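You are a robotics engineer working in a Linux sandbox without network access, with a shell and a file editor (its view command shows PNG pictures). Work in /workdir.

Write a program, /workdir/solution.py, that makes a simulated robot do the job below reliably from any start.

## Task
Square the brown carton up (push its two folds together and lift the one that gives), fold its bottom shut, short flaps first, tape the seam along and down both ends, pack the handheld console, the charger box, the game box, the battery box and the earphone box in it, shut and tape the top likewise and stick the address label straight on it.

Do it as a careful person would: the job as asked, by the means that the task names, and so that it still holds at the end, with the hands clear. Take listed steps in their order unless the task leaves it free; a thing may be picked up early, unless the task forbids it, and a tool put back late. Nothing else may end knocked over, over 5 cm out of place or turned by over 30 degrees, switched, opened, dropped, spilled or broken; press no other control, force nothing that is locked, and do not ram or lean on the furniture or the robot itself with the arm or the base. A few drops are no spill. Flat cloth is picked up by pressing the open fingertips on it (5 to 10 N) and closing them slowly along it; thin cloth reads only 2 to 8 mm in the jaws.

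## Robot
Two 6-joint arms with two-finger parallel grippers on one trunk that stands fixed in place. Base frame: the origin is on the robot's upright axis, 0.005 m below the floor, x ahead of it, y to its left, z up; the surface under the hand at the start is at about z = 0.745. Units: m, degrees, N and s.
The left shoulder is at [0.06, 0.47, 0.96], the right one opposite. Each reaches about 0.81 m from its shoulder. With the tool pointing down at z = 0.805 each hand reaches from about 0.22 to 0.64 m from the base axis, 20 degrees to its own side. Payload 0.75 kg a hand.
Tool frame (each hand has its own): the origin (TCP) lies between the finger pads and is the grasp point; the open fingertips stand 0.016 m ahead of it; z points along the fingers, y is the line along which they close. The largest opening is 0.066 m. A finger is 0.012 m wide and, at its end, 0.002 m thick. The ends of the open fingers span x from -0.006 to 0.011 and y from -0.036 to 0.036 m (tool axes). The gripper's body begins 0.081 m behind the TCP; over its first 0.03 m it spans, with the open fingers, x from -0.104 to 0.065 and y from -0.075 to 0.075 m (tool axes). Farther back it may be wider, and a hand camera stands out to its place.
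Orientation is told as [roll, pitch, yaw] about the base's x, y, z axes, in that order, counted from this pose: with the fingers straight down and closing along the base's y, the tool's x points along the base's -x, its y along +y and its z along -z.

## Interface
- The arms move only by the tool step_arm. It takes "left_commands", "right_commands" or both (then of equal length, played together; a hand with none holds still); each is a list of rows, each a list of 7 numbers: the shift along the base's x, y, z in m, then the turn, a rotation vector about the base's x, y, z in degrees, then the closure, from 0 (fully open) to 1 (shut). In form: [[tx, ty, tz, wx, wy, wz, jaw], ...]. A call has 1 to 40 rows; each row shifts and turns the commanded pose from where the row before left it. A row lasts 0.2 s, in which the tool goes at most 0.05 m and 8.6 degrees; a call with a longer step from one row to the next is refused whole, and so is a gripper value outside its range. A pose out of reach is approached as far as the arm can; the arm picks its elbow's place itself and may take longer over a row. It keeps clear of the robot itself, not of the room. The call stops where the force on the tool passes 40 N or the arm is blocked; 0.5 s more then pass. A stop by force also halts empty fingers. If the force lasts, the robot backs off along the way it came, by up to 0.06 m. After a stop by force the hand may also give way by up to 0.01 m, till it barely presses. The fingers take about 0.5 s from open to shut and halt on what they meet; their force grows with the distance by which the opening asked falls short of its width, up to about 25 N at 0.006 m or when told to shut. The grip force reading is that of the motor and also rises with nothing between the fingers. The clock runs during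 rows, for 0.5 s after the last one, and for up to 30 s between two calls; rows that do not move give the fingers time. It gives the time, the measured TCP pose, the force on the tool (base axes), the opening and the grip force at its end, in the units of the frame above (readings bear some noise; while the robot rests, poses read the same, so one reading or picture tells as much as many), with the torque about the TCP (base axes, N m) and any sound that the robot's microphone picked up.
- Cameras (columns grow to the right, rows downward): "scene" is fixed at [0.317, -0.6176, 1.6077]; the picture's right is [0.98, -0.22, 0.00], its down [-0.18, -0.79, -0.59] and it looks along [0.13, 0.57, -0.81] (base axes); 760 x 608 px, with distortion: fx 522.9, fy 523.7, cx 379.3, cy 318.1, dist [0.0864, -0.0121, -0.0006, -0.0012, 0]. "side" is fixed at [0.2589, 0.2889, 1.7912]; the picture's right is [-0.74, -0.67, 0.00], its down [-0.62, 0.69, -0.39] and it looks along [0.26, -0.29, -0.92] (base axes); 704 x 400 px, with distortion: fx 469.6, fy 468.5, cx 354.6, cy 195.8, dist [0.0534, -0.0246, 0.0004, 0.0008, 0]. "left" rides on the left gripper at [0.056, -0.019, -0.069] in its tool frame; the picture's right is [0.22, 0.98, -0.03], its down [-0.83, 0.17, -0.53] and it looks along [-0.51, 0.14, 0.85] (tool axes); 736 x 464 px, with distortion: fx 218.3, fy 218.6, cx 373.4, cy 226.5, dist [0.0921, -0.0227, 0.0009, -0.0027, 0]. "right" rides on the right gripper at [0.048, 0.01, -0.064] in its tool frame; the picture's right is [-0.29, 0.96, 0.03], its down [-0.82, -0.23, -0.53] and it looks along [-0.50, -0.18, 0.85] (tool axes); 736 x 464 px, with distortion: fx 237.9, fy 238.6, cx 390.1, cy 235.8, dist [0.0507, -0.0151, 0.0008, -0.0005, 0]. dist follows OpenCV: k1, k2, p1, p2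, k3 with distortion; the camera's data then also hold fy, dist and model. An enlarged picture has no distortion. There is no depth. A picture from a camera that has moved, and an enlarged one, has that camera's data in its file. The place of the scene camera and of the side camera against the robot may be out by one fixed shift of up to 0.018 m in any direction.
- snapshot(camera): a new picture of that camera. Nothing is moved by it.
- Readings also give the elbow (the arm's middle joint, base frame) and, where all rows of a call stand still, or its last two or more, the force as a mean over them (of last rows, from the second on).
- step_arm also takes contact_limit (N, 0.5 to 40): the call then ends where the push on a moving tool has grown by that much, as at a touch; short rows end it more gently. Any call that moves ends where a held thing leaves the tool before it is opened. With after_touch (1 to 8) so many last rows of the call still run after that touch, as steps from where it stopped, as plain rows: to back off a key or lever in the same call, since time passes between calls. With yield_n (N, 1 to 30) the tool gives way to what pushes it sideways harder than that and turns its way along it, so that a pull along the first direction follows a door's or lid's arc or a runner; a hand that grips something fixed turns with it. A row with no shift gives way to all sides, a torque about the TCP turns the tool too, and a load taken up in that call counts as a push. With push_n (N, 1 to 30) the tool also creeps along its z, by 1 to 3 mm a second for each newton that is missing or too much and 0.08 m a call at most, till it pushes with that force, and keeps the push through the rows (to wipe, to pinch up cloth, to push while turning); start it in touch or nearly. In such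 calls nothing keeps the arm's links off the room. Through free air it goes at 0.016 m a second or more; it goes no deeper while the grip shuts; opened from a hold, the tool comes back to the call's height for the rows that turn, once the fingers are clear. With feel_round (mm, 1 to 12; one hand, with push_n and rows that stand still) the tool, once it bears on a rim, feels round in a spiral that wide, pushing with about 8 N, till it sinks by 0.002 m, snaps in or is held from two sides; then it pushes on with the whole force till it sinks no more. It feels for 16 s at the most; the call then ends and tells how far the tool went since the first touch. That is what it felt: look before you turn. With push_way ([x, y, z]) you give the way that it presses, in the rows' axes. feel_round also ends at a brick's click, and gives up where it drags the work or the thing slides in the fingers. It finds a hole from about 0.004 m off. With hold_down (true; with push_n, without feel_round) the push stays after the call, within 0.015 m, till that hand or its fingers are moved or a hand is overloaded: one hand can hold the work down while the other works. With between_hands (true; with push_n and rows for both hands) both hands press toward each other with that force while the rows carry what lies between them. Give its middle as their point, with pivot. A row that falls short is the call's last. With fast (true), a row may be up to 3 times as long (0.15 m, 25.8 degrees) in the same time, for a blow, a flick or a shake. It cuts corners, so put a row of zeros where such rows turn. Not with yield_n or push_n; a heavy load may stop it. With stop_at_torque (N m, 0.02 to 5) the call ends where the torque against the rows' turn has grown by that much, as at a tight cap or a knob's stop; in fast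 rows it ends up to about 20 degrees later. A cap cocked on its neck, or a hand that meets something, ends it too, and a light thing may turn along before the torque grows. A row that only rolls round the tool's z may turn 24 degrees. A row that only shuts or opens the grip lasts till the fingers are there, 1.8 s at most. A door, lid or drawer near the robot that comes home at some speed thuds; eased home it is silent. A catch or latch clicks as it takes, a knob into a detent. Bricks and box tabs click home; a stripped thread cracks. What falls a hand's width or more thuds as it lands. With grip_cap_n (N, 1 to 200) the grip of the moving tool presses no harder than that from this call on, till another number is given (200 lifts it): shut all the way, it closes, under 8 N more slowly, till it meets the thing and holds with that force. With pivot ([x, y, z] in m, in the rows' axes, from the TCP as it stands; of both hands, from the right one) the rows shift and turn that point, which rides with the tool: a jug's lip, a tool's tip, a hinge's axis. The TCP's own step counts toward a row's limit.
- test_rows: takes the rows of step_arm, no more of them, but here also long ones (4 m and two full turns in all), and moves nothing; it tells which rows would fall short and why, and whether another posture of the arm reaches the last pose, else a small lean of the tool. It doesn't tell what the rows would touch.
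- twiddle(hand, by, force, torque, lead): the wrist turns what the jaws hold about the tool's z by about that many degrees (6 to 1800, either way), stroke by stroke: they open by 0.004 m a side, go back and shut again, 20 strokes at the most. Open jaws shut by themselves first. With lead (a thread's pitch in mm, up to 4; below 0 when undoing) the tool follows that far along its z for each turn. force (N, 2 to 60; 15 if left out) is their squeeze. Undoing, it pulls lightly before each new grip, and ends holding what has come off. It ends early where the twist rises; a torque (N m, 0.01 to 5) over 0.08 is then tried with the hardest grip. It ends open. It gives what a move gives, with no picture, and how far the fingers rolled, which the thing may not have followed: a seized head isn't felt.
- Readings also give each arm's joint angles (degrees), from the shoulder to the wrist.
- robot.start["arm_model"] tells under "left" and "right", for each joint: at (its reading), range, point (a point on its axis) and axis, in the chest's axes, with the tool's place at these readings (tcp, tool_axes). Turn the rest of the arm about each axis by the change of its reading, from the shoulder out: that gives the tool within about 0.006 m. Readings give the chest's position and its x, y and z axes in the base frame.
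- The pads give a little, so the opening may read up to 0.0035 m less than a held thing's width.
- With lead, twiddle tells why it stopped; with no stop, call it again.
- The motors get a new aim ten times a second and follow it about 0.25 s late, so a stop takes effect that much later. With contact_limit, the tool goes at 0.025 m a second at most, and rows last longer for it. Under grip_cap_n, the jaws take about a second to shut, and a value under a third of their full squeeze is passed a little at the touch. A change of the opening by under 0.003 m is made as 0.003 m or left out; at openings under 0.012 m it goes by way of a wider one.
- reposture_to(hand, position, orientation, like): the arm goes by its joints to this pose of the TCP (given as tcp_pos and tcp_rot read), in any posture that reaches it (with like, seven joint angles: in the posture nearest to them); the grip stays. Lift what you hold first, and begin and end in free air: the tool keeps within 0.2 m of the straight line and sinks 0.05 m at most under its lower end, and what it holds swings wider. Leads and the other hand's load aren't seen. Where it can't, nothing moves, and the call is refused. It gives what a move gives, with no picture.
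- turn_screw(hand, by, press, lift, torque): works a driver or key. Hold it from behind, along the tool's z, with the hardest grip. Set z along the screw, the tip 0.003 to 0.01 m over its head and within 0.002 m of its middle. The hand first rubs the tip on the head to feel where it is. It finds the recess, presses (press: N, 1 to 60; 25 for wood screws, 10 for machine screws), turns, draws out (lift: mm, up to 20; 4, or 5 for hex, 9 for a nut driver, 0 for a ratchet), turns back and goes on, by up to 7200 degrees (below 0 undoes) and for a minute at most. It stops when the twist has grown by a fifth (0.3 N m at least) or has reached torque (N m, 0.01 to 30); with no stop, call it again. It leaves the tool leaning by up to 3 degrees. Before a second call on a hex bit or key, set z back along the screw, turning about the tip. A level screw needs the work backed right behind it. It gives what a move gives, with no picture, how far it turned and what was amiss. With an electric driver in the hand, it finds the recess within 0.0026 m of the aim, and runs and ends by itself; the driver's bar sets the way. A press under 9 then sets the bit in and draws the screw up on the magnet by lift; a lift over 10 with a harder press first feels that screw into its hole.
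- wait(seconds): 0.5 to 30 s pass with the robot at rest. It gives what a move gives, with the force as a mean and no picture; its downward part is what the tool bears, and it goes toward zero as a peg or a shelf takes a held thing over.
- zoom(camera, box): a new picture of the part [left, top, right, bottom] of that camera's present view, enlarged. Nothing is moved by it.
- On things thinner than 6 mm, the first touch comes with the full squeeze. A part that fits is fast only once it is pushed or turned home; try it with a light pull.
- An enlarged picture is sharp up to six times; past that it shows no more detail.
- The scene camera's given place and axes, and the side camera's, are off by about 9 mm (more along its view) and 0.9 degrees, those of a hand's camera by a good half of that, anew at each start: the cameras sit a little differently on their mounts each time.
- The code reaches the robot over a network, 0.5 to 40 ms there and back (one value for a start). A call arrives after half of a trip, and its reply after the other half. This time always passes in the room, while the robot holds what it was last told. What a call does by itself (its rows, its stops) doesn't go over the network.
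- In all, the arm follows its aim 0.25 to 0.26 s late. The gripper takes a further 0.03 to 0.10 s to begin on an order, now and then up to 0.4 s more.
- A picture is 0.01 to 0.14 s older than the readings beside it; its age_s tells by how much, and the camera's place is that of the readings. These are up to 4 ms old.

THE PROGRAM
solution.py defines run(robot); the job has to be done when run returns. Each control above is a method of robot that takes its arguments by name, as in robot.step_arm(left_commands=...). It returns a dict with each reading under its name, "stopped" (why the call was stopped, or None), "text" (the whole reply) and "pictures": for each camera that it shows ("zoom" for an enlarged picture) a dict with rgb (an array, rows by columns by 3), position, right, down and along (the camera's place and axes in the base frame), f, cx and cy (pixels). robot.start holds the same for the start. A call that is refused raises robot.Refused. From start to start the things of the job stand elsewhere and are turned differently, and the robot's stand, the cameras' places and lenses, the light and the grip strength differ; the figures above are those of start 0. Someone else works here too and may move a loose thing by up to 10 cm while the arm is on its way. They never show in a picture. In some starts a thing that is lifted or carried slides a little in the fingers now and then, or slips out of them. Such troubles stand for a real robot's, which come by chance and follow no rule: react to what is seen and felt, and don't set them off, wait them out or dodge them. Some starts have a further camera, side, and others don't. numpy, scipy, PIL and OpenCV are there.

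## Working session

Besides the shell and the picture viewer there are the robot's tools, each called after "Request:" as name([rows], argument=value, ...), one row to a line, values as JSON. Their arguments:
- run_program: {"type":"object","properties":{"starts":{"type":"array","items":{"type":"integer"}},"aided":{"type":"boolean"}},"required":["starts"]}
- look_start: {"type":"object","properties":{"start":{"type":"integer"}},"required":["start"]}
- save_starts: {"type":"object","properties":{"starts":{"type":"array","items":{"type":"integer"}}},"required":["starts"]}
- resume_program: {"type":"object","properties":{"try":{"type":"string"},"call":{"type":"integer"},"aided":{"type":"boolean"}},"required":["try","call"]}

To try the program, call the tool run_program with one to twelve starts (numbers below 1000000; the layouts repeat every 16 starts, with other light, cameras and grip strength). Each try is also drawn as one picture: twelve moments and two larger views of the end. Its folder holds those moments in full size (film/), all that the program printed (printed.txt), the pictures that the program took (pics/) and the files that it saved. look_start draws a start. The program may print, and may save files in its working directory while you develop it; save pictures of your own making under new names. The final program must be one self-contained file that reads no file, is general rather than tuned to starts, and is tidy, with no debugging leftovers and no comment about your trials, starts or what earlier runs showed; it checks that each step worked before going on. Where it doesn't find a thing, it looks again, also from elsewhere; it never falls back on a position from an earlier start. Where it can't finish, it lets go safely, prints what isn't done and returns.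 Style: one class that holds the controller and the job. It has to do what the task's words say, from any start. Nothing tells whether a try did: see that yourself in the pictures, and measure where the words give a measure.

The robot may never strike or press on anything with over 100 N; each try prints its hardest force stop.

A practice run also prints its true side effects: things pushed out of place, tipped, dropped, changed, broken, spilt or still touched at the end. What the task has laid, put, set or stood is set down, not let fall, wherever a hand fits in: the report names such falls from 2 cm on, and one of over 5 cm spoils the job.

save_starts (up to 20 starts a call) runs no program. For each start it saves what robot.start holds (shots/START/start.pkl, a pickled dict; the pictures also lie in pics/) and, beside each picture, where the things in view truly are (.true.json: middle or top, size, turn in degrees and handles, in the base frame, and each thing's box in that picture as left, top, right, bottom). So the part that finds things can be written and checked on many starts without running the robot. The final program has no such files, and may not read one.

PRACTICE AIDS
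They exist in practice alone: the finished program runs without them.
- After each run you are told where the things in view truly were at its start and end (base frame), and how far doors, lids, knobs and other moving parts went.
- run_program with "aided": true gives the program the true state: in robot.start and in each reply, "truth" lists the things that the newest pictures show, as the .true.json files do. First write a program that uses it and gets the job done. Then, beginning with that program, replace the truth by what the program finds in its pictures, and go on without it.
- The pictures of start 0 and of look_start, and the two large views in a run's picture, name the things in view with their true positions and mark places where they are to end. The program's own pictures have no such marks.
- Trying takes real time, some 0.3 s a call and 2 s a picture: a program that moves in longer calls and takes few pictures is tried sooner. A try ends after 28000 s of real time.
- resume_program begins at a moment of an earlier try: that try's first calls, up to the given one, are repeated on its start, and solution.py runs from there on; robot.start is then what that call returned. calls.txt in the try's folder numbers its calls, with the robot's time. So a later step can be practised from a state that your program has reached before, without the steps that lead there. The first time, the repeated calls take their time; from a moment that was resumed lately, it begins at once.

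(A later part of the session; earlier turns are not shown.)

View /workdir/tmp/l128.png

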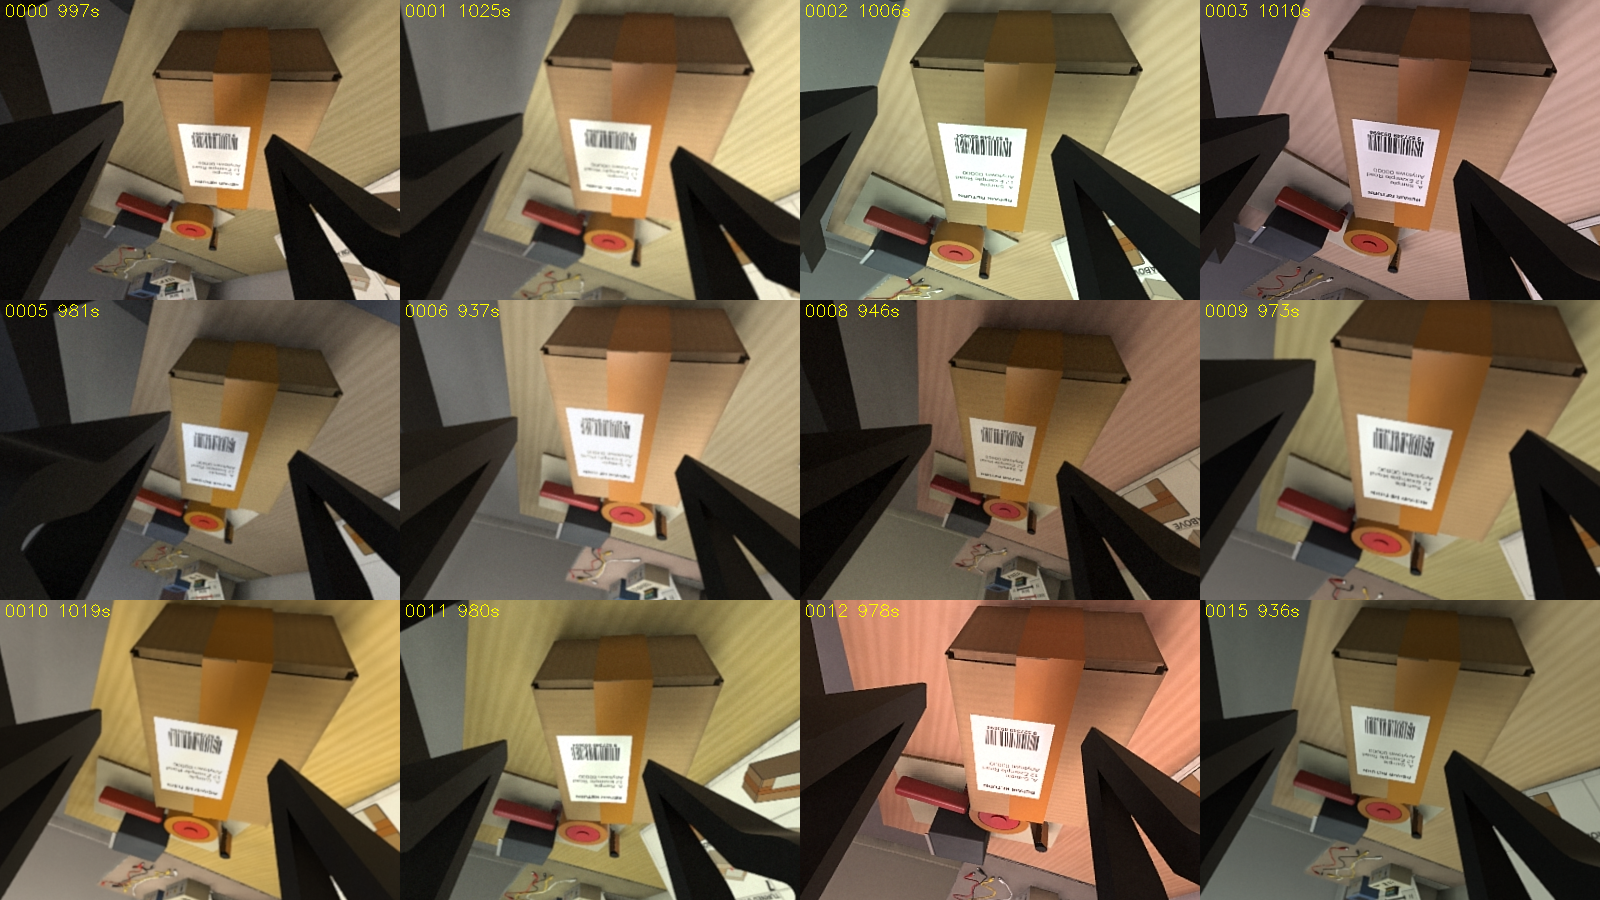

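Request:
run_program(starts=[640004,640007,640013,640014,640012,640005,640003,640010,800004,800007,800013,800014])

```text
start 640004: the program ran to its end; ended at 1032 s after 595 calls; force stops 1, the hardest at 42 N; side effects: none; picture: runs/129_start640004/film.png
truly, at the start (base frame, m): brown carton middle [0.49, 0.021, 0.75], turned -118.0 degrees; handheld console middle [0.514, 0.368, 0.766], turned 40.0 degrees; brown carton inside top [0.451, 0.042, 0.827], turned -118.0 degrees; charger box middle [0.584, 0.288, 0.772], turned -168.0 degrees; game box middle [0.631, 0.424, 0.765], turned -134.0 degrees; battery box middle [0.688, 0.3, 0.766], turned 154.0 degrees; earphone box middle [0.731, 0.359, 0.769], turned 10.0 degrees; address label middle [0.354, -0.453, 0.831], turned -106.0 degrees; brown carton back bottom flap middle [0.341, -0.069, 0.759], turned to 0.0 degrees (shut 90.0, open 0.0); brown carton right bottom flap middle [0.327, -0.101, 0.753], turned to -0.0 degrees (shut 90.0, open 0.0); brown carton back wall middle [0.419, -0.111, 0.759], turned to 178.0 degrees (shut 90.0, open 0.0); brown carton right wall middle [0.402, -0.142, 0.753], turned to 2.0 degrees (shut 90.0, open 0.0); brown carton front bottom flap middle [0.412, 0.063, 0.75], turned to 0.0 degrees (shut 90.0, open 0.0); brown carton left bottom flap middle [0.432, 0.092, 0.756], turned to 0.0 degrees (shut 90.0, open 0.0); brown carton back top flap middle [0.497, -0.153, 0.759], turned to 0.0 degrees (shut 90.0, open 0.0); brown carton right top flap middle [0.477, -0.182, 0.753], turned to -0.0 degrees (shut 90.0, open 0.0)
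truly, at the end (base frame, m): brown carton middle [0.509, 0.035, 0.801], turned -68.0 degrees; handheld console middle [0.411, 0.067, 0.765], turned 21.0 degrees; brown carton inside top [0.437, 0.007, 0.756], turned -68.0 degrees; charger box middle [0.409, -0.012, 0.768], turned -159.0 degrees; game box middle [0.488, -0.052, 0.764], turned 18.0 degrees; battery box middle [0.475, 0.017, 0.761], turned -160.0 degrees; earphone box middle [0.47, 0.017, 0.783], turned 20.0 degrees; address label middle [0.414, -0.001, 0.853], turned -158.0 degrees; brown carton left top flap middle [0.411, 0.075, 0.847], turned to 90.0 degrees (shut 90.0, open 0.0); brown carton left wall middle [0.396, 0.11, 0.801], turned to 89.5 degrees (shut 90.0, open 0.0); brown carton back top flap middle [0.402, -0.008, 0.851], turned to 90.3 degrees (shut 90.0, open 0.0); brown carton front top flap middle [0.473, 0.021, 0.851], turned to 90.2 degrees (shut 90.0, open 0.0); brown carton left bottom flap middle [0.411, 0.075, 0.754], turned to 89.7 degrees (shut 90.0, open 0.0); brown carton back wall middle [0.366, -0.022, 0.801], turned to 90.5 degrees (shut 90.0, open 0.0); brown carton right top flap middle [0.464, -0.062, 0.847], turned to 90.0 degrees (shut 90.0, open 0.0); brown carton back bottom flap middle [0.402, -0.008, 0.75], turned to 90.0 degrees (shut 90.0, open 0.0)
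truly, parts that move: brown carton back bottom flap turns from 90 (shut) to 0 (open) degrees: 0 at the start, -2.9 to 90.3 on the way, 90 at the end; brown carton right bottom flap turns from 90 (shut) to 0 (open) degrees: -0 at the start, -0 to 140.8 on the way, 89.7 at the end; brown carton back wall turns from 90 (shut) to 0 (open) degrees: 178 at the start, 45 to 178 on the way, 90.5 at the end; brown carton right wall turns from 90 (shut) to 0 (open) degrees: 2 at the start, 2 to 135 on the way, 89.5 at the end; brown carton front bottom flap turns from 90 (shut) to 0 (open) degrees: 0 at the start, 0 to 90.3 on the way, 90 at the end; brown carton left bottom flap turns from 90 (shut) to 0 (open) degrees: 0 at the start, 0 to 140.6 on the way, 89.7 at the end; brown carton back top flap turns from 90 (shut) to 0 (open) degrees: 0 at the start, -106.1 to 90.3 on the way, 90.3 at the end; brown carton right top flap turns from 90 (shut) to 0 (open) degrees: -0 at the start, -0 to 140.6 on the way, 90 at the end
The carton is packed, taped and labelled.

start 640007: the program ran to its end; ended at 998 s after 568 calls; force stops 0; side effects: none; picture: runs/129_start640007/film.png
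truly, at the start (base frame, m): brown carton middle [0.51, 0.07, 0.742], turned -101.0 degrees; handheld console middle [0.452, 0.36, 0.757], turned -81.0 degrees; brown carton inside top [0.466, 0.079, 0.818], turned -101.0 degrees; charger box middle [0.537, 0.267, 0.765], turned -8.0 degrees; game box middle [0.545, 0.402, 0.757], turned -137.0 degrees; battery box middle [0.629, 0.257, 0.758], turned 106.0 degrees; earphone box middle [0.669, 0.34, 0.761], turned 43.0 degrees; address label middle [0.345, -0.392, 0.823], turned -92.0 degrees; brown carton back bottom flap middle [0.393, -0.059, 0.751], turned to 0.0 degrees (shut 90.0, open 0.0); brown carton right bottom flap middle [0.39, -0.094, 0.744], turned to -0.0 degrees (shut 90.0, open 0.0); brown carton front bottom flap middle [0.423, 0.088, 0.742], turned to 0.0 degrees (shut 90.0, open 0.0); black job board middle [0.574, 0.337, 0.744], turned -101.0 degrees; brown carton back wall middle [0.48, -0.077, 0.751], turned to 178.0 degrees (shut 90.0, open 0.0); brown carton left bottom flap middle [0.433, 0.121, 0.748], turned to 0.0 degrees (shut 90.0, open 0.0); brown carton right wall middle [0.473, -0.111, 0.744], turned to 2.0 degrees (shut 90.0, open 0.0); brown carton left wall middle [0.517, 0.105, 0.748], turned to 2.0 degrees (shut 90.0, open 0.0)
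truly, at the end (base frame, m): brown carton middle [0.505, 0.04, 0.792], turned -67.0 degrees; handheld console middle [0.409, 0.072, 0.756], turned 24.0 degrees; brown carton inside top [0.435, 0.009, 0.748], turned -67.0 degrees; charger box middle [0.41, -0.009, 0.761], turned 24.0 degrees; game box middle [0.492, -0.044, 0.756], turned -158.0 degrees; battery box middle [0.47, 0.025, 0.754], turned 23.0 degrees; earphone box middle [0.471, 0.024, 0.778], turned 113.0 degrees; address label middle [0.409, -0.004, 0.845], turned -156.0 degrees; brown carton left top flap middle [0.406, 0.077, 0.839], turned to 90.0 degrees (shut 90.0, open 0.0); brown carton back top flap middle [0.399, -0.007, 0.843], turned to 90.3 degrees (shut 90.0, open 0.0); brown carton left wall middle [0.39, 0.112, 0.792], turned to 89.6 degrees (shut 90.0, open 0.0); brown carton front top flap middle [0.47, 0.025, 0.843], turned to 90.2 degrees (shut 90.0, open 0.0); brown carton back wall middle [0.364, -0.022, 0.792], turned to 90.4 degrees (shut 90.0, open 0.0); brown carton left bottom flap middle [0.406, 0.077, 0.745], turned to 89.7 degrees (shut 90.0, open 0.0); brown carton right top flap middle [0.464, -0.059, 0.839], turned to 90.0 degrees (shut 90.0, open 0.0); label feeder middle [0.37, -0.396, 0.785], turned -91.0 degrees
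truly, parts that move: brown carton back bottom flap turns from 90 (shut) to 0 (open) degrees: 0 at the start, -2.4 to 90.3 on the way, 90 at the end; brown carton right bottom flap turns from 90 (shut) to 0 (open) degrees: -0 at the start, -0 to 140.8 on the way, 89.7 at the end; brown carton front bottom flap turns from 90 (shut) to 0 (open) degrees: 0 at the start, 0 to 90.3 on the way, 90 at the end; brown carton back wall turns from 90 (shut) to 0 (open) degrees: 178 at the start, 45 to 178 on the way, 90.4 at the end; brown carton left bottom flap turns from 90 (shut) to 0 (open) degrees: 0 at the start, 0 to 141.4 on the way, 89.7 at the end; brown carton right wall turns from 90 (shut) to 0 (open) degrees: 2 at the start, 2 to 135 on the way, 89.6 at the end; brown carton left wall turns from 90 (shut) to 0 (open) degrees: 2 at the start, 2 to 90.2 on the way, 89.6 at the end; brown carton right top flap turns from 90 (shut) to 0 (open) degrees: -0 at the start, -0 to 141.5 on the way, 90 at the end
The carton is packed, taped and labelled.

start 640013: the program ran to its end; ended at 988 s after 552 calls; force stops 0; side effects: none; picture: runs/129_start640013/film.png
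truly, at the start (base frame, m): brown carton middle [0.473, 0.128, 0.744], turned -93.0 degrees; handheld console middle [0.734, 0.376, 0.761], turned 48.0 degrees; brown carton inside top [0.428, 0.131, 0.821], turned -93.0 degrees; charger box middle [0.692, 0.458, 0.768], turned -12.0 degrees; game box middle [0.622, 0.372, 0.76], turned -76.0 degrees; battery box middle [0.576, 0.541, 0.761], turned -99.0 degrees; earphone box middle [0.549, 0.428, 0.764], turned -52.0 degrees; address label middle [0.422, -0.364, 0.826], turned -88.0 degrees; brown carton back bottom flap middle [0.376, -0.017, 0.754], turned to 0.0 degrees (shut 90.0, open 0.0); brown carton right bottom flap middle [0.379, -0.052, 0.747], turned to -0.0 degrees (shut 90.0, open 0.0); brown carton back wall middle [0.465, -0.021, 0.754], turned to 178.0 degrees (shut 90.0, open 0.0); brown carton right wall middle [0.463, -0.057, 0.747], turned to 2.0 degrees (shut 90.0, open 0.0); brown carton front bottom flap middle [0.384, 0.133, 0.744], turned to 0.0 degrees (shut 90.0, open 0.0); brown carton back top flap middle [0.554, -0.026, 0.754], turned to 0.0 degrees (shut 90.0, open 0.0); brown carton right top flap middle [0.548, -0.061, 0.747], turned to -0.0 degrees (shut 90.0, open 0.0); brown carton left bottom flap middle [0.39, 0.168, 0.751], turned to 0.0 degrees (shut 90.0, open 0.0)
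truly, at the end (base frame, m): brown carton middle [0.518, 0.038, 0.795], turned -67.0 degrees; handheld console middle [0.422, 0.071, 0.76], turned 22.0 degrees; brown carton inside top [0.447, 0.009, 0.75], turned -67.0 degrees; charger box middle [0.42, -0.01, 0.763], turned 23.0 degrees; game box middle [0.505, -0.046, 0.759], turned 23.0 degrees; battery box middle [0.479, 0.021, 0.756], turned 23.0 degrees; earphone box middle [0.484, 0.02, 0.78], turned -68.0 degrees; address label middle [0.422, -0.006, 0.848], turned -156.0 degrees; brown carton left top flap middle [0.419, 0.076, 0.842], turned to 89.9 degrees (shut 90.0, open 0.0); brown carton left wall middle [0.404, 0.111, 0.795], turned to 89.4 degrees (shut 90.0, open 0.0); brown carton back top flap middle [0.412, -0.007, 0.846], turned to 90.3 degrees (shut 90.0, open 0.0); brown carton front top flap middle [0.482, 0.024, 0.846], turned to 90.2 degrees (shut 90.0, open 0.0); brown carton back wall middle [0.376, -0.022, 0.795], turned to 90.6 degrees (shut 90.0, open 0.0); brown carton left bottom flap middle [0.419, 0.076, 0.748], turned to 89.7 degrees (shut 90.0, open 0.0); brown carton right top flap middle [0.475, -0.06, 0.842], turned to 89.9 degrees (shut 90.0, open 0.0); brown carton back bottom flap middle [0.412, -0.007, 0.744], turned to 90.0 degrees (shut 90.0, open 0.0)
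truly, parts that move: brown carton back bottom flap turns from 90 (shut) to 0 (open) degrees: 0 at the start, -2.6 to 90.3 on the way, 90 at the end; brown carton right bottom flap turns from 90 (shut) to 0 (open) degrees: -0 at the start, -0 to 140.5 on the way, 89.7 at the end; brown carton back wall turns from 90 (shut) to 0 (open) degrees: 178 at the start, 45 to 178 on the way, 90.6 at the end; brown carton right wall turns from 90 (shut) to 0 (open) degrees: 2 at the start, 2 to 135 on the way, 89.4 at the end; brown carton front bottom flap turns from 90 (shut) to 0 (open) degrees: 0 at the start, 0 to 90.3 on the way, 90 at the end; brown carton back top flap turns from 90 (shut) to 0 (open) degrees: 0 at the start, -106.1 to 90.3 on the way, 90.3 at the end; brown carton right top flap turns from 90 (shut) to 0 (open) degrees: -0 at the start, -0 to 141.1 on the way, 89.9 at the end; brown carton left bottom flap turns from 90 (shut) to 0 (open) degrees: 0 at the start, 0 to 141.2 on the way, 89.7 at the end
The carton is packed, taped and labelled.

start 640014: the program ran to its end; ended at 994 s after 572 calls; force stops 0; side effects: none; picture: runs/129_start640014/film.png
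truly, at the start (base frame, m): brown carton middle [0.462, 0.116, 0.737], turned -96.0 degrees; handheld console middle [0.514, 0.419, 0.753], turned -110.0 degrees; brown carton inside top [0.418, 0.121, 0.814], turned -96.0 degrees; charger box middle [0.588, 0.404, 0.762], turned 67.0 degrees; game box middle [0.607, 0.512, 0.753], turned 5.0 degrees; battery box middle [0.705, 0.376, 0.754], turned 57.0 degrees; earphone box middle [0.705, 0.505, 0.758], turned 64.0 degrees; address label middle [0.341, -0.365, 0.819], turned -101.0 degrees; brown carton back bottom flap middle [0.358, -0.023, 0.746], turned to 0.0 degrees (shut 90.0, open 0.0); brown carton right bottom flap middle [0.358, -0.059, 0.74], turned to -0.0 degrees (shut 90.0, open 0.0); brown carton back wall middle [0.446, -0.033, 0.746], turned to 178.0 degrees (shut 90.0, open 0.0); brown carton right wall middle [0.442, -0.068, 0.74], turned to 2.0 degrees (shut 90.0, open 0.0); brown carton front bottom flap middle [0.374, 0.126, 0.737], turned to 0.0 degrees (shut 90.0, open 0.0); brown carton left bottom flap middle [0.382, 0.16, 0.744], turned to 0.0 degrees (shut 90.0, open 0.0); brown carton left wall middle [0.466, 0.151, 0.744], turned to 2.0 degrees (shut 90.0, open 0.0); brown carton back top flap middle [0.534, -0.042, 0.746], turned to 0.0 degrees (shut 90.0, open 0.0)
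truly, at the end (base frame, m): brown carton middle [0.51, 0.042, 0.788], turned -66.0 degrees; handheld console middle [0.411, 0.075, 0.753], turned -157.0 degrees; brown carton inside top [0.44, 0.011, 0.743], turned -66.0 degrees; charger box middle [0.411, -0.008, 0.757], turned 24.0 degrees; game box middle [0.494, -0.042, 0.752], turned 22.0 degrees; battery box middle [0.475, 0.025, 0.75], turned 23.0 degrees; earphone box middle [0.475, 0.025, 0.775], turned -157.0 degrees; address label middle [0.415, -0.005, 0.84], turned -157.0 degrees; brown carton left top flap middle [0.411, 0.077, 0.835], turned to 90.0 degrees (shut 90.0, open 0.0); brown carton left wall middle [0.395, 0.112, 0.788], turned to 89.3 degrees (shut 90.0, open 0.0); brown carton back top flap middle [0.405, -0.007, 0.838], turned to 90.3 degrees (shut 90.0, open 0.0); brown carton front top flap middle [0.475, 0.026, 0.838], turned to 90.2 degrees (shut 90.0, open 0.0); brown carton left bottom flap middle [0.411, 0.077, 0.741], turned to 89.7 degrees (shut 90.0, open 0.0); brown carton back wall middle [0.37, -0.022, 0.788], turned to 90.7 degrees (shut 90.0, open 0.0); brown carton right top flap middle [0.47, -0.058, 0.835], turned to 90.0 degrees (shut 90.0, open 0.0); label feeder middle [0.364, -0.37, 0.781], turned -101.0 degrees
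truly, parts that move: brown carton back bottom flap turns from 90 (shut) to 0 (open) degrees: 0 at the start, -2.6 to 90.3 on the way, 90 at the end; brown carton right bottom flap turns from 90 (shut) to 0 (open) degrees: -0 at the start, -0 to 140.7 on the way, 89.7 at the end; brown carton back wall turns from 90 (shut) to 0 (open) degrees: 178 at the start, 45 to 178 on the way, 90.7 at the end; brown carton right wall turns from 90 (shut) to 0 (open) degrees: 2 at the start, 2 to 135 on the way, 89.3 at the end; brown carton front bottom flap turns from 90 (shut) to 0 (open) degrees: 0 at the start, 0 to 90.3 on the way, 90 at the end; brown carton left bottom flap turns from 90 (shut) to 0 (open) degrees: 0 at the start, 0 to 141.4 on the way, 89.7 at the end; brown carton left wall turns from 90 (shut) to 0 (open) degrees: 2 at the start, 2 to 90 on the way, 89.3 at the end; brown carton back top flap turns from 90 (shut) to 0 (open) degrees: 0 at the start, -104.9 to 90.3 on the way, 90.3 at the end
The carton is packed, taped and labelled.

start 640012: the program ran to its end; ended at 994 s after 558 calls; force stops 1, the hardest at 59 N; side effects: none; picture: runs/129_start640012/film.png
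truly, at the start (base frame, m): brown carton middle [0.41, 0.162, 0.746], turned -71.0 degrees; handheld console middle [0.452, 0.543, 0.762], turned -89.0 degrees; brown carton inside top [0.368, 0.148, 0.822], turned -71.0 degrees; charger box middle [0.362, 0.587, 0.768], turned -131.0 degrees; game box middle [0.354, 0.485, 0.76], turned 161.0 degrees; battery box middle [0.258, 0.606, 0.761], turned -165.0 degrees; earphone box middle [0.245, 0.484, 0.764], turned 23.0 degrees; address label middle [0.408, -0.341, 0.827], turned -72.0 degrees; brown carton back bottom flap middle [0.376, -0.008, 0.755], turned to 0.0 degrees (shut 90.0, open 0.0); brown carton front bottom flap middle [0.326, 0.133, 0.746], turned to 0.0 degrees (shut 90.0, open 0.0); brown carton right bottom flap middle [0.391, -0.04, 0.748], turned to -0.0 degrees (shut 90.0, open 0.0); brown carton left bottom flap middle [0.318, 0.168, 0.752], turned to 0.0 degrees (shut 90.0, open 0.0); brown carton back wall middle [0.46, 0.021, 0.755], turned to 178.0 degrees (shut 90.0, open 0.0); brown carton right wall middle [0.471, -0.012, 0.748], turned to 2.0 degrees (shut 90.0, open 0.0); brown carton left wall middle [0.399, 0.196, 0.752], turned to 2.0 degrees (shut 90.0, open 0.0); brown carton back top flap middle [0.543, 0.05, 0.755], turned to 0.0 degrees (shut 90.0, open 0.0)
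truly, at the end (base frame, m): brown carton middle [0.513, 0.034, 0.796], turned -69.0 degrees; handheld console middle [0.418, 0.07, 0.761], turned 21.0 degrees; brown carton inside top [0.441, 0.006, 0.752], turned -69.0 degrees; charger box middle [0.415, -0.012, 0.764], turned 21.0 degrees; game box middle [0.5, -0.05, 0.76], turned -161.0 degrees; battery box middle [0.482, 0.016, 0.757], turned -159.0 degrees; earphone box middle [0.477, 0.02, 0.779], turned 21.0 degrees; address label middle [0.416, -0.002, 0.849], turned -159.0 degrees; brown carton left top flap middle [0.415, 0.074, 0.843], turned to 89.9 degrees (shut 90.0, open 0.0); brown carton left wall middle [0.4, 0.11, 0.796], turned to 89.5 degrees (shut 90.0, open 0.0); brown carton back top flap middle [0.405, -0.009, 0.847], turned to 90.2 degrees (shut 90.0, open 0.0); brown carton front top flap middle [0.477, 0.02, 0.847], turned to 90.2 degrees (shut 90.0, open 0.0); brown carton back wall middle [0.37, -0.023, 0.796], turned to 90.5 degrees (shut 90.0, open 0.0); brown carton left bottom flap middle [0.415, 0.074, 0.749], turned to 89.7 degrees (shut 90.0, open 0.0); brown carton right top flap middle [0.468, -0.063, 0.843], turned to 89.9 degrees (shut 90.0, open 0.0); brown carton back bottom flap middle [0.405, -0.009, 0.746], turned to 90.0 degrees (shut 90.0, open 0.0)
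truly, parts that move: brown carton back bottom flap turns from 90 (shut) to 0 (open) degrees: 0 at the start, -2.7 to 90.3 on the way, 90 at the end; brown carton front bottom flap turns from 90 (shut) to 0 (open) degrees: 0 at the start, 0 to 90.3 on the way, 90 at the end; brown carton right bottom flap turns from 90 (shut) to 0 (open) degrees: -0 at the start, -0 to 141.1 on the way, 89.7 at the end; brown carton left bottom flap turns from 90 (shut) to 0 (open) degrees: 0 at the start, 0 to 141.5 on the way, 89.7 at the end; brown carton back wall turns from 90 (shut) to 0 (open) degrees: 178 at the start, 45 to 178 on the way, 90.5 at the end; brown carton right wall turns from 90 (shut) to 0 (open) degrees: 2 at the start, 2 to 135 on the way, 89.5 at the end; brown carton left wall turns from 90 (shut) to 0 (open) degrees: 2 at the start, 2 to 89.7 on the way, 89.5 at the end; brown carton back top flap turns from 90 (shut) to 0 (open) degrees: 0 at the start, -105.3 to 90.3 on the way, 90.2 at the end
The carton is packed, taped and labelled.

start 640005: the program ran to its end; ended at 956 s after 529 calls; force stops 0; side effects: none; picture: runs/129_start640005/film.png
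truly, at the start (base frame, m): brown carton middle [0.47, 0.054, 0.746], turned -92.0 degrees; handheld console middle [0.485, 0.475, 0.762], turned 163.0 degrees; brown carton inside top [0.425, 0.056, 0.823], turned -92.0 degrees; charger box middle [0.451, 0.376, 0.769], turned 103.0 degrees; game box middle [0.564, 0.378, 0.761], turned 110.0 degrees; battery box middle [0.482, 0.258, 0.762], turned -174.0 degrees; earphone box middle [0.586, 0.277, 0.765], turned -155.0 degrees; address label middle [0.418, -0.393, 0.828], turned -88.0 degrees; brown carton back bottom flap middle [0.377, -0.093, 0.755], turned to 0.0 degrees (shut 90.0, open 0.0); brown carton right bottom flap middle [0.379, -0.128, 0.749], turned to -0.0 degrees (shut 90.0, open 0.0); brown carton front bottom flap middle [0.381, 0.057, 0.746], turned to 0.0 degrees (shut 90.0, open 0.0); brown carton back wall middle [0.465, -0.096, 0.755], turned to 178.0 degrees (shut 90.0, open 0.0); brown carton left bottom flap middle [0.386, 0.092, 0.753], turned to 0.0 degrees (shut 90.0, open 0.0); brown carton right wall middle [0.464, -0.131, 0.749], turned to 2.0 degrees (shut 90.0, open 0.0); brown carton left wall middle [0.471, 0.089, 0.753], turned to 2.0 degrees (shut 90.0, open 0.0); brown carton back top flap middle [0.554, -0.098, 0.755], turned to 0.0 degrees (shut 90.0, open 0.0)
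truly, at the end (base frame, m): brown carton middle [0.514, 0.041, 0.797], turned -67.0 degrees; handheld console middle [0.418, 0.072, 0.762], turned -156.0 degrees; brown carton inside top [0.443, 0.012, 0.752], turned -67.0 degrees; charger box middle [0.419, -0.009, 0.764], turned -158.0 degrees; game box middle [0.503, -0.045, 0.76], turned -159.0 degrees; battery box middle [0.482, 0.024, 0.758], turned 23.0 degrees; earphone box middle [0.48, 0.026, 0.78], turned -158.0 degrees; address label middle [0.421, 0.001, 0.849], turned -157.0 degrees; brown carton left top flap middle [0.415, 0.079, 0.844], turned to 90.0 degrees (shut 90.0, open 0.0); brown carton left wall middle [0.4, 0.114, 0.797], turned to 89.3 degrees (shut 90.0, open 0.0); brown carton back top flap middle [0.408, -0.005, 0.847], turned to 90.3 degrees (shut 90.0, open 0.0); brown carton front top flap middle [0.479, 0.027, 0.847], turned to 90.2 degrees (shut 90.0, open 0.0); brown carton left bottom flap middle [0.415, 0.079, 0.75], turned to 89.7 degrees (shut 90.0, open 0.0); brown carton back wall middle [0.373, -0.02, 0.797], turned to 90.7 degrees (shut 90.0, open 0.0); brown carton right top flap middle [0.472, -0.057, 0.844], turned to 90.0 degrees (shut 90.0, open 0.0); brown carton back bottom flap middle [0.408, -0.005, 0.746], turned to 90.0 degrees (shut 90.0, open 0.0)
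truly, parts that move: brown carton back bottom flap turns from 90 (shut) to 0 (open) degrees: 0 at the start, -2.8 to 90.3 on the way, 90 at the end; brown carton right bottom flap turns from 90 (shut) to 0 (open) degrees: -0 at the start, -0 to 141.1 on the way, 89.7 at the end; brown carton front bottom flap turns from 90 (shut) to 0 (open) degrees: 0 at the start, -1.5 to 90.3 on the way, 90 at the end; brown carton back wall turns from 90 (shut) to 0 (open) degrees: 178 at the start, 45 to 178 on the way, 90.7 at the end; brown carton left bottom flap turns from 90 (shut) to 0 (open) degrees: 0 at the start, 0 to 141.8 on the way, 89.7 at the end; brown carton right wall turns from 90 (shut) to 0 (open) degrees: 2 at the start, 2 to 135 on the way, 89.3 at the end; brown carton left wall turns from 90 (shut) to 0 (open) degrees: 2 at the start, 2 to 135 on the way, 89.3 at the end; brown carton back top flap turns from 90 (shut) to 0 (open) degrees: 0 at the start, -104.5 to 90.3 on the way, 90.3 at the end
The carton is packed, taped and labelled.

start 640003: the program ran to its end; ended at 1095 s after 603 calls; force stops 0; side effects: none; picture: runs/129_start640003/film.png
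truly, at the start (base frame, m): brown carton middle [0.487, 0.044, 0.751], turned -101.0 degrees; handheld console middle [0.553, 0.242, 0.767], turned 154.0 degrees; brown carton inside top [0.444, 0.053, 0.827], turned -101.0 degrees; charger box middle [0.658, 0.319, 0.773], turned -67.0 degrees; game box middle [0.548, 0.349, 0.766], turned -35.0 degrees; battery box middle [0.68, 0.433, 0.767], turned 139.0 degrees; earphone box middle [0.575, 0.472, 0.769], turned -85.0 degrees; address label middle [0.291, -0.361, 0.832], turned -104.0 degrees; brown carton back bottom flap middle [0.371, -0.086, 0.76], turned to 0.0 degrees (shut 90.0, open 0.0); brown carton right bottom flap middle [0.368, -0.121, 0.753], turned to -0.0 degrees (shut 90.0, open 0.0); brown carton front bottom flap middle [0.4, 0.061, 0.751], turned to 0.0 degrees (shut 90.0, open 0.0); brown carton left bottom flap middle [0.411, 0.095, 0.757], turned to 0.0 degrees (shut 90.0, open 0.0); brown carton back wall middle [0.458, -0.103, 0.76], turned to 178.0 degrees (shut 90.0, open 0.0); red tape gun middle [0.376, -0.26, 0.786], turned -14.0 degrees; brown carton left wall middle [0.494, 0.079, 0.757], turned to 2.0 degrees (shut 90.0, open 0.0); brown carton back top flap middle [0.545, -0.12, 0.76], turned to 0.0 degrees (shut 90.0, open 0.0)
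truly, at the end (base frame, m): brown carton middle [0.504, 0.037, 0.801], turned -68.0 degrees; handheld console middle [0.407, 0.072, 0.766], turned -159.0 degrees; brown carton inside top [0.433, 0.008, 0.757], turned -68.0 degrees; charger box middle [0.404, -0.012, 0.769], turned 22.0 degrees; game box middle [0.49, -0.047, 0.765], turned 20.0 degrees; battery box middle [0.468, 0.022, 0.762], turned -158.0 degrees; earphone box middle [0.472, 0.021, 0.784], turned -68.0 degrees; address label middle [0.41, 0.0, 0.854], turned -158.0 degrees; brown carton left top flap middle [0.406, 0.076, 0.848], turned to 90.0 degrees (shut 90.0, open 0.0); brown carton left wall middle [0.391, 0.111, 0.801], turned to 89.5 degrees (shut 90.0, open 0.0); brown carton back top flap middle [0.397, -0.007, 0.852], turned to 90.3 degrees (shut 90.0, open 0.0); brown carton front top flap middle [0.469, 0.023, 0.852], turned to 90.2 degrees (shut 90.0, open 0.0); brown carton left bottom flap middle [0.406, 0.076, 0.754], turned to 89.7 degrees (shut 90.0, open 0.0); brown carton back wall middle [0.362, -0.022, 0.801], turned to 90.5 degrees (shut 90.0, open 0.0); label feeder middle [0.316, -0.367, 0.794], turned -104.0 degrees; brown carton right top flap middle [0.46, -0.061, 0.848], turned to 90.0 degrees (shut 90.0, open 0.0)
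truly, parts that move: brown carton back bottom flap turns from 90 (shut) to 0 (open) degrees: 0 at the start, -2.9 to 90.3 on the way, 90 at the end; brown carton right bottom flap turns from 90 (shut) to 0 (open) degrees: -0 at the start, -0.1 to 140.4 on the way, 89.7 at the end; brown carton front bottom flap turns from 90 (shut) to 0 (open) degrees: 0 at the start, 0 to 90.3 on the way, 90 at the end; brown carton left bottom flap turns from 90 (shut) to 0 (open) degrees: 0 at the start, 0 to 142.1 on the way, 89.7 at the end; brown carton back wall turns from 90 (shut) to 0 (open) degrees: 178 at the start, 45 to 178 on the way, 90.5 at the end; brown carton left wall turns from 90 (shut) to 0 (open) degrees: 2 at the start, 2 to 89.5 on the way, 89.5 at the end; brown carton back top flap turns from 90 (shut) to 0 (open) degrees: 0 at the start, -106 to 90.3 on the way, 90.3 at the end; brown carton right top flap turns from 90 (shut) to 0 (open) degrees: -0 at the start, -0 to 141 on the way, 90 at the end
The carton is packed, taped and labelled.

start 640010: the program ran to its end; ended at 1043 s after 584 calls; force stops 0; side effects: none; picture: runs/129_start640010/film.png
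truly, at the start (base frame, m): handheld console middle [0.703, 0.54, 0.754], turned -83.0 degrees; brown carton inside top [0.438, 0.246, 0.815], turned -99.0 degrees; charger box middle [0.607, 0.56, 0.762], turned -162.0 degrees; game box middle [0.619, 0.462, 0.754], turned -46.0 degrees; battery box middle [0.524, 0.571, 0.755], turned 179.0 degrees; earphone box middle [0.496, 0.478, 0.758], turned 45.0 degrees; address label middle [0.409, -0.38, 0.82], turned -86.0 degrees; brown carton back bottom flap middle [0.372, 0.105, 0.748], turned to 0.0 degrees (shut 90.0, open 0.0); brown carton right bottom flap middle [0.371, 0.07, 0.741], turned to -0.0 degrees (shut 90.0, open 0.0); brown carton right wall middle [0.454, 0.057, 0.741], turned to 2.0 degrees (shut 90.0, open 0.0); brown carton back wall middle [0.46, 0.092, 0.748], turned to 178.0 degrees (shut 90.0, open 0.0); brown carton front bottom flap middle [0.394, 0.253, 0.738], turned to 0.0 degrees (shut 90.0, open 0.0); brown carton right top flap middle [0.539, 0.044, 0.741], turned to -0.0 degrees (shut 90.0, open 0.0); brown carton left bottom flap middle [0.403, 0.287, 0.745], turned to 0.0 degrees (shut 90.0, open 0.0); brown carton back top flap middle [0.548, 0.078, 0.748], turned to 0.0 degrees (shut 90.0, open 0.0); brown carton left wall middle [0.487, 0.275, 0.745], turned to 2.0 degrees (shut 90.0, open 0.0)
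truly, at the end (base frame, m): brown carton middle [0.511, 0.039, 0.789], turned -68.0 degrees; handheld console middle [0.415, 0.076, 0.754], turned 21.0 degrees; brown carton inside top [0.44, 0.009, 0.744], turned -68.0 degrees; charger box middle [0.414, -0.012, 0.758], turned -159.0 degrees; game box middle [0.492, -0.045, 0.753], turned 21.0 degrees; battery box middle [0.475, 0.026, 0.75], turned -158.0 degrees; earphone box middle [0.47, 0.024, 0.774], turned 113.0 degrees; address label middle [0.417, 0.0, 0.842], turned -157.0 degrees; brown carton left top flap middle [0.412, 0.077, 0.836], turned to 90.0 degrees (shut 90.0, open 0.0); brown carton left wall middle [0.397, 0.112, 0.789], turned to 89.7 degrees (shut 90.0, open 0.0); brown carton back top flap middle [0.405, -0.006, 0.84], turned to 90.3 degrees (shut 90.0, open 0.0); brown carton front top flap middle [0.476, 0.024, 0.84], turned to 90.2 degrees (shut 90.0, open 0.0); brown carton back wall middle [0.369, -0.021, 0.789], turned to 90.3 degrees (shut 90.0, open 0.0); brown carton left bottom flap middle [0.412, 0.077, 0.742], turned to 89.7 degrees (shut 90.0, open 0.0); brown carton right top flap middle [0.468, -0.059, 0.836], turned to 90.0 degrees (shut 90.0, open 0.0); brown carton back bottom flap middle [0.405, -0.006, 0.738], turned to 90.0 degrees (shut 90.0, open 0.0)
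truly, parts that move: brown carton back bottom flap turns from 90 (shut) to 0 (open) degrees: 0 at the start, -2.6 to 90.3 on the way, 90 at the end; brown carton right bottom flap turns from 90 (shut) to 0 (open) degrees: -0 at the start, -0 to 140.7 on the way, 89.7 at the end; brown carton right wall turns from 90 (shut) to 0 (open) degrees: 2 at the start, 2 to 135 on the way, 89.7 at the end; brown carton back wall turns from 90 (shut) to 0 (open) degrees: 178 at the start, 45 to 178 on the way, 90.3 at the end; brown carton front bottom flap turns from 90 (shut) to 0 (open) degrees: 0 at the start, 0 to 90.3 on the way, 90 at the end; brown carton right top flap turns from 90 (shut) to 0 (open) degrees: -0 at the start, -0 to 140.8 on the way, 90 at the end; brown carton left bottom flap turns from 90 (shut) to 0 (open) degrees: 0 at the start, 0 to 141.3 on the way, 89.7 at the end; brown carton back top flap turns from 90 (shut) to 0 (open) degrees: 0 at the start, -104.2 to 90.3 on the way, 90.3 at the end
The carton is packed, taped and labelled.

start 800004: the program ran to its end; ended at 979 s after 552 calls; force stops 0; side effects: none; picture: runs/129_start800004/film.png
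truly, at the start (base frame, m): brown carton middle [0.49, 0.021, 0.75], turned -118.0 degrees; handheld console middle [0.514, 0.368, 0.766], turned 40.0 degrees; brown carton inside top [0.451, 0.042, 0.827], turned -118.0 degrees; charger box middle [0.584, 0.288, 0.772], turned -168.0 degrees; game box middle [0.631, 0.424, 0.765], turned -134.0 degrees; battery box middle [0.688, 0.3, 0.766], turned 154.0 degrees; earphone box middle [0.731, 0.359, 0.769], turned 10.0 degrees; address label middle [0.354, -0.453, 0.831], turned -106.0 degrees; brown carton back bottom flap middle [0.341, -0.069, 0.759], turned to 0.0 degrees (shut 90.0, open 0.0); brown carton right bottom flap middle [0.327, -0.101, 0.753], turned to -0.0 degrees (shut 90.0, open 0.0); brown carton back wall middle [0.419, -0.111, 0.759], turned to 178.0 degrees (shut 90.0, open 0.0); brown carton front bottom flap middle [0.412, 0.063, 0.75], turned to 0.0 degrees (shut 90.0, open 0.0); brown carton right wall middle [0.402, -0.142, 0.753], turned to 2.0 degrees (shut 90.0, open 0.0); brown carton left bottom flap middle [0.432, 0.092, 0.756], turned to 0.0 degrees (shut 90.0, open 0.0); brown carton left wall middle [0.507, 0.052, 0.756], turned to 2.0 degrees (shut 90.0, open 0.0); brown carton back top flap middle [0.497, -0.153, 0.759], turned to 0.0 degrees (shut 90.0, open 0.0)
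truly, at the end (base frame, m): brown carton middle [0.509, 0.037, 0.801], turned -67.0 degrees; handheld console middle [0.411, 0.069, 0.765], turned 25.0 degrees; brown carton inside top [0.438, 0.007, 0.756], turned -67.0 degrees; charger box middle [0.412, -0.01, 0.768], turned -156.0 degrees; game box middle [0.492, -0.046, 0.764], turned 20.0 degrees; battery box middle [0.476, 0.022, 0.761], turned -158.0 degrees; earphone box middle [0.474, 0.023, 0.783], turned 23.0 degrees; address label middle [0.413, -0.001, 0.853], turned -157.0 degrees; brown carton left top flap middle [0.41, 0.074, 0.847], turned to 90.0 degrees (shut 90.0, open 0.0); brown carton left wall middle [0.395, 0.11, 0.801], turned to 89.6 degrees (shut 90.0, open 0.0); brown carton front top flap middle [0.474, 0.022, 0.851], turned to 90.2 degrees (shut 90.0, open 0.0); brown carton back top flap middle [0.403, -0.009, 0.851], turned to 90.3 degrees (shut 90.0, open 0.0); brown carton left bottom flap middle [0.41, 0.074, 0.754], turned to 89.7 degrees (shut 90.0, open 0.0); brown carton back wall middle [0.368, -0.024, 0.801], turned to 90.4 degrees (shut 90.0, open 0.0); brown carton right top flap middle [0.467, -0.061, 0.847], turned to 90.0 degrees (shut 90.0, open 0.0); brown carton front bottom flap middle [0.474, 0.022, 0.75], turned to 90.0 degrees (shut 90.0, open 0.0)
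truly, parts that move: brown carton back bottom flap turns from 90 (shut) to 0 (open) degrees: 0 at the start, -2.5 to 90.3 on the way, 90 at the end; brown carton right bottom flap turns from 90 (shut) to 0 (open) degrees: -0 at the start, -0 to 140.2 on the way, 89.7 at the end; brown carton back wall turns from 90 (shut) to 0 (open) degrees: 178 at the start, 45 to 178 on the way, 90.4 at the end; brown carton front bottom flap turns from 90 (shut) to 0 (open) degrees: 0 at the start, -1.5 to 90.3 on the way, 90 at the end; brown carton right wall turns from 90 (shut) to 0 (open) degrees: 2 at the start, 2 to 135 on the way, 89.6 at the end; brown carton left bottom flap turns from 90 (shut) to 0 (open) degrees: 0 at the start, 0 to 141 on the way, 89.7 at the end; brown carton left wall turns from 90 (shut) to 0 (open) degrees: 2 at the start, 2 to 90.7 on the way, 89.6 at the end; brown carton back top flap turns from 90 (shut) to 0 (open) degrees: 0 at the start, -106.2 to 90.3 on the way, 90.3 at the end
The carton is packed, taped and labelled.

start 800007: the program ran to its end; ended at 1120 s after 617 calls; force stops 0; side effects: none; picture: runs/129_start800007/film.png
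truly, at the start (base frame, m): brown carton middle [0.51, 0.07, 0.742], turned -101.0 degrees; handheld console middle [0.452, 0.36, 0.757], turned -81.0 degrees; brown carton inside top [0.466, 0.079, 0.818], turned -101.0 degrees; charger box middle [0.537, 0.267, 0.765], turned -8.0 degrees; game box middle [0.545, 0.402, 0.757], turned -137.0 degrees; battery box middle [0.629, 0.257, 0.758], turned 106.0 degrees; earphone box middle [0.669, 0.34, 0.761], turned 43.0 degrees; address label middle [0.345, -0.392, 0.823], turned -92.0 degrees; black job board middle [0.574, 0.337, 0.744], turned -101.0 degrees; brown carton back bottom flap middle [0.393, -0.059, 0.751], turned to 0.0 degrees (shut 90.0, open 0.0); brown carton right bottom flap middle [0.39, -0.094, 0.744], turned to -0.0 degrees (shut 90.0, open 0.0); brown carton left bottom flap middle [0.433, 0.122, 0.748], turned to 0.0 degrees (shut 90.0, open 0.0); brown carton back wall middle [0.48, -0.077, 0.751], turned to 178.0 degrees (shut 90.0, open 0.0); brown carton right wall middle [0.473, -0.111, 0.744], turned to 2.0 degrees (shut 90.0, open 0.0); brown carton front bottom flap middle [0.423, 0.088, 0.742], turned to 0.0 degrees (shut 90.0, open 0.0); brown carton left wall middle [0.517, 0.105, 0.748], turned to 2.0 degrees (shut 90.0, open 0.0)
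truly, at the end (base frame, m): brown carton middle [0.507, 0.042, 0.792], turned -67.0 degrees; handheld console middle [0.41, 0.076, 0.756], turned 22.0 degrees; brown carton inside top [0.436, 0.012, 0.748], turned -67.0 degrees; charger box middle [0.41, -0.007, 0.761], turned 23.0 degrees; game box middle [0.495, -0.043, 0.756], turned -160.0 degrees; battery box middle [0.473, 0.024, 0.754], turned 23.0 degrees; earphone box middle [0.473, 0.026, 0.778], turned 113.0 degrees; address label middle [0.411, 0.0, 0.845], turned -157.0 degrees; brown carton left top flap middle [0.408, 0.079, 0.839], turned to 90.0 degrees (shut 90.0, open 0.0); brown carton left wall middle [0.393, 0.114, 0.792], turned to 89.4 degrees (shut 90.0, open 0.0); brown carton back top flap middle [0.401, -0.004, 0.843], turned to 90.3 degrees (shut 90.0, open 0.0); brown carton front top flap middle [0.472, 0.027, 0.843], turned to 90.3 degrees (shut 90.0, open 0.0); brown carton left bottom flap middle [0.408, 0.079, 0.745], turned to 89.7 degrees (shut 90.0, open 0.0); brown carton back wall middle [0.366, -0.019, 0.792], turned to 90.6 degrees (shut 90.0, open 0.0); brown carton right top flap middle [0.464, -0.057, 0.839], turned to 90.0 degrees (shut 90.0, open 0.0); label feeder middle [0.371, -0.394, 0.785], turned -92.0 degrees
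truly, parts that move: brown carton back bottom flap turns from 90 (shut) to 0 (open) degrees: 0 at the start, -3 to 90.3 on the way, 90 at the end; brown carton right bottom flap turns from 90 (shut) to 0 (open) degrees: -0 at the start, -0 to 140.8 on the way, 89.7 at the end; brown carton left bottom flap turns from 90 (shut) to 0 (open) degrees: 0 at the start, 0 to 141.8 on the way, 89.7 at the end; brown carton back wall turns from 90 (shut) to 0 (open) degrees: 178 at the start, 45 to 178 on the way, 90.6 at the end; brown carton right wall turns from 90 (shut) to 0 (open) degrees: 2 at the start, 2 to 135 on the way, 89.4 at the end; brown carton front bottom flap turns from 90 (shut) to 0 (open) degrees: 0 at the start, -1.1 to 90.3 on the way, 90 at the end; brown carton left wall turns from 90 (shut) to 0 (open) degrees: 2 at the start, 2 to 89.7 on the way, 89.4 at the end; brown carton right top flap turns from 90 (shut) to 0 (open) degrees: -0 at the start, -0 to 141.2 on the way, 90 at the end
The carton is packed, taped and labelled.

start 800013: the program ran to its end; ended at 954 s after 545 calls; force stops 0; side effects: none; picture: runs/129_start800013/film.png
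truly, at the start (base frame, m): brown carton middle [0.473, 0.128, 0.744], turned -93.0 degrees; handheld console middle [0.734, 0.376, 0.761], turned 48.0 degrees; brown carton inside top [0.428, 0.131, 0.821], turned -93.0 degrees; charger box middle [0.692, 0.458, 0.768], turned -12.0 degrees; game box middle [0.622, 0.372, 0.76], turned -76.0 degrees; battery box middle [0.576, 0.541, 0.761], turned -99.0 degrees; earphone box middle [0.549, 0.429, 0.764], turned -52.0 degrees; address label middle [0.422, -0.364, 0.826], turned -88.0 degrees; brown carton back bottom flap middle [0.376, -0.017, 0.754], turned to 0.0 degrees (shut 90.0, open 0.0); brown carton back wall middle [0.465, -0.021, 0.754], turned to 178.0 degrees (shut 90.0, open 0.0); brown carton front bottom flap middle [0.384, 0.133, 0.744], turned to 0.0 degrees (shut 90.0, open 0.0); brown carton back top flap middle [0.554, -0.026, 0.754], turned to 0.0 degrees (shut 90.0, open 0.0); brown carton left bottom flap middle [0.39, 0.168, 0.751], turned to 0.0 degrees (shut 90.0, open 0.0); red tape gun middle [0.477, -0.244, 0.78], turned 2.0 degrees; brown carton left wall middle [0.474, 0.163, 0.751], turned to 2.0 degrees (shut 90.0, open 0.0); brown carton front top flap middle [0.561, 0.124, 0.744], turned to 0.0 degrees (shut 90.0, open 0.0)
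truly, at the end (base frame, m): brown carton middle [0.52, 0.04, 0.795], turned -67.0 degrees; handheld console middle [0.423, 0.072, 0.76], turned 22.0 degrees; brown carton inside top [0.449, 0.01, 0.75], turned -67.0 degrees; charger box middle [0.425, -0.009, 0.763], turned 23.0 degrees; game box middle [0.504, -0.045, 0.759], turned 20.0 degrees; battery box middle [0.484, 0.022, 0.756], turned 22.0 degrees; earphone box middle [0.485, 0.022, 0.78], turned -68.0 degrees; address label middle [0.423, -0.002, 0.848], turned -158.0 degrees; brown carton left top flap middle [0.421, 0.077, 0.842], turned to 90.0 degrees (shut 90.0, open 0.0); brown carton left wall middle [0.406, 0.112, 0.795], turned to 89.2 degrees (shut 90.0, open 0.0); brown carton back top flap middle [0.414, -0.007, 0.846], turned to 90.3 degrees (shut 90.0, open 0.0); brown carton front top flap middle [0.484, 0.025, 0.846], turned to 90.2 degrees (shut 90.0, open 0.0); brown carton left bottom flap middle [0.421, 0.077, 0.748], turned to 89.7 degrees (shut 90.0, open 0.0); brown carton back wall middle [0.379, -0.021, 0.795], turned to 90.8 degrees (shut 90.0, open 0.0); brown carton right top flap middle [0.477, -0.059, 0.842], turned to 90.0 degrees (shut 90.0, open 0.0); brown carton back bottom flap middle [0.414, -0.007, 0.744], turned to 90.0 degrees (shut 90.0, open 0.0)
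truly, parts that move: brown carton back bottom flap turns from 90 (shut) to 0 (open) degrees: 0 at the start, -2.6 to 90.3 on the way, 90 at the end; brown carton back wall turns from 90 (shut) to 0 (open) degrees: 178 at the start, 45 to 178 on the way, 90.8 at the end; brown carton front bottom flap turns from 90 (shut) to 0 (open) degrees: 0 at the start, 0 to 90.3 on the way, 90 at the end; brown carton back top flap turns from 90 (shut) to 0 (open) degrees: 0 at the start, -106.4 to 90.3 on the way, 90.3 at the end; brown carton left bottom flap turns from 90 (shut) to 0 (open) degrees: 0 at the start, 0 to 141.4 on the way, 89.7 at the end; brown carton left wall turns from 90 (shut) to 0 (open) degrees: 2 at the start, 2 to 89.7 on the way, 89.2 at the end; brown carton front top flap turns from 90 (shut) to 0 (open) degrees: 0 at the start, -106.5 to 90.3 on the way, 90.2 at the end; brown carton left top flap turns from 90 (shut) to 0 (open) degrees: 0 at the start, 0 to 141.4 on the way, 90 at the end
The carton is packed, taped and labelled.

start 800014: the program ran to its end; ended at 1002 s after 568 calls; force stops 0; side effects: none; picture: runs/129_start800014/film.png
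truly, at the start (base frame, m): brown carton middle [0.462, 0.116, 0.737], turned -96.0 degrees; handheld console middle [0.514, 0.419, 0.753], turned -110.0 degrees; brown carton inside top [0.418, 0.121, 0.814], turned -96.0 degrees; charger box middle [0.588, 0.404, 0.762], turned 67.0 degrees; game box middle [0.607, 0.512, 0.753], turned 5.0 degrees; battery box middle [0.705, 0.376, 0.754], turned 57.0 degrees; earphone box middle [0.705, 0.504, 0.758], turned 64.0 degrees; address label middle [0.341, -0.365, 0.819], turned -101.0 degrees; brown carton back bottom flap middle [0.358, -0.023, 0.746], turned to 0.0 degrees (shut 90.0, open 0.0); brown carton right bottom flap middle [0.358, -0.059, 0.74], turned to -0.0 degrees (shut 90.0, open 0.0); brown carton back wall middle [0.446, -0.033, 0.746], turned to 178.0 degrees (shut 90.0, open 0.0); brown carton front bottom flap middle [0.374, 0.126, 0.737], turned to 0.0 degrees (shut 90.0, open 0.0); brown carton left bottom flap middle [0.382, 0.16, 0.744], turned to 0.0 degrees (shut 90.0, open 0.0); brown carton left wall middle [0.466, 0.151, 0.744], turned to 2.0 degrees (shut 90.0, open 0.0); brown carton back top flap middle [0.534, -0.043, 0.746], turned to 0.0 degrees (shut 90.0, open 0.0); brown carton right top flap middle [0.526, -0.077, 0.74], turned to -0.0 degrees (shut 90.0, open 0.0)
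truly, at the end (base frame, m): brown carton middle [0.509, 0.04, 0.788], turned -67.0 degrees; handheld console middle [0.41, 0.075, 0.753], turned -158.0 degrees; brown carton inside top [0.438, 0.01, 0.743], turned -67.0 degrees; charger box middle [0.41, -0.009, 0.757], turned 23.0 degrees; game box middle [0.495, -0.044, 0.752], turned 22.0 degrees; battery box middle [0.474, 0.025, 0.75], turned 22.0 degrees; earphone box middle [0.472, 0.025, 0.775], turned -156.0 degrees; address label middle [0.415, 0.001, 0.84], turned -157.0 degrees; brown carton left top flap middle [0.41, 0.077, 0.835], turned to 90.0 degrees (shut 90.0, open 0.0); brown carton left wall middle [0.395, 0.113, 0.788], turned to 89.5 degrees (shut 90.0, open 0.0); brown carton back top flap middle [0.403, -0.006, 0.838], turned to 90.3 degrees (shut 90.0, open 0.0); brown carton front top flap middle [0.474, 0.025, 0.838], turned to 90.2 degrees (shut 90.0, open 0.0); brown carton back wall middle [0.368, -0.021, 0.788], turned to 90.5 degrees (shut 90.0, open 0.0); brown carton left bottom flap middle [0.41, 0.077, 0.741], turned to 89.7 degrees (shut 90.0, open 0.0); brown carton right top flap middle [0.467, -0.058, 0.835], turned to 90.0 degrees (shut 90.0, open 0.0); brown carton back bottom flap middle [0.403, -0.006, 0.737], turned to 90.0 degrees (shut 90.0, open 0.0)
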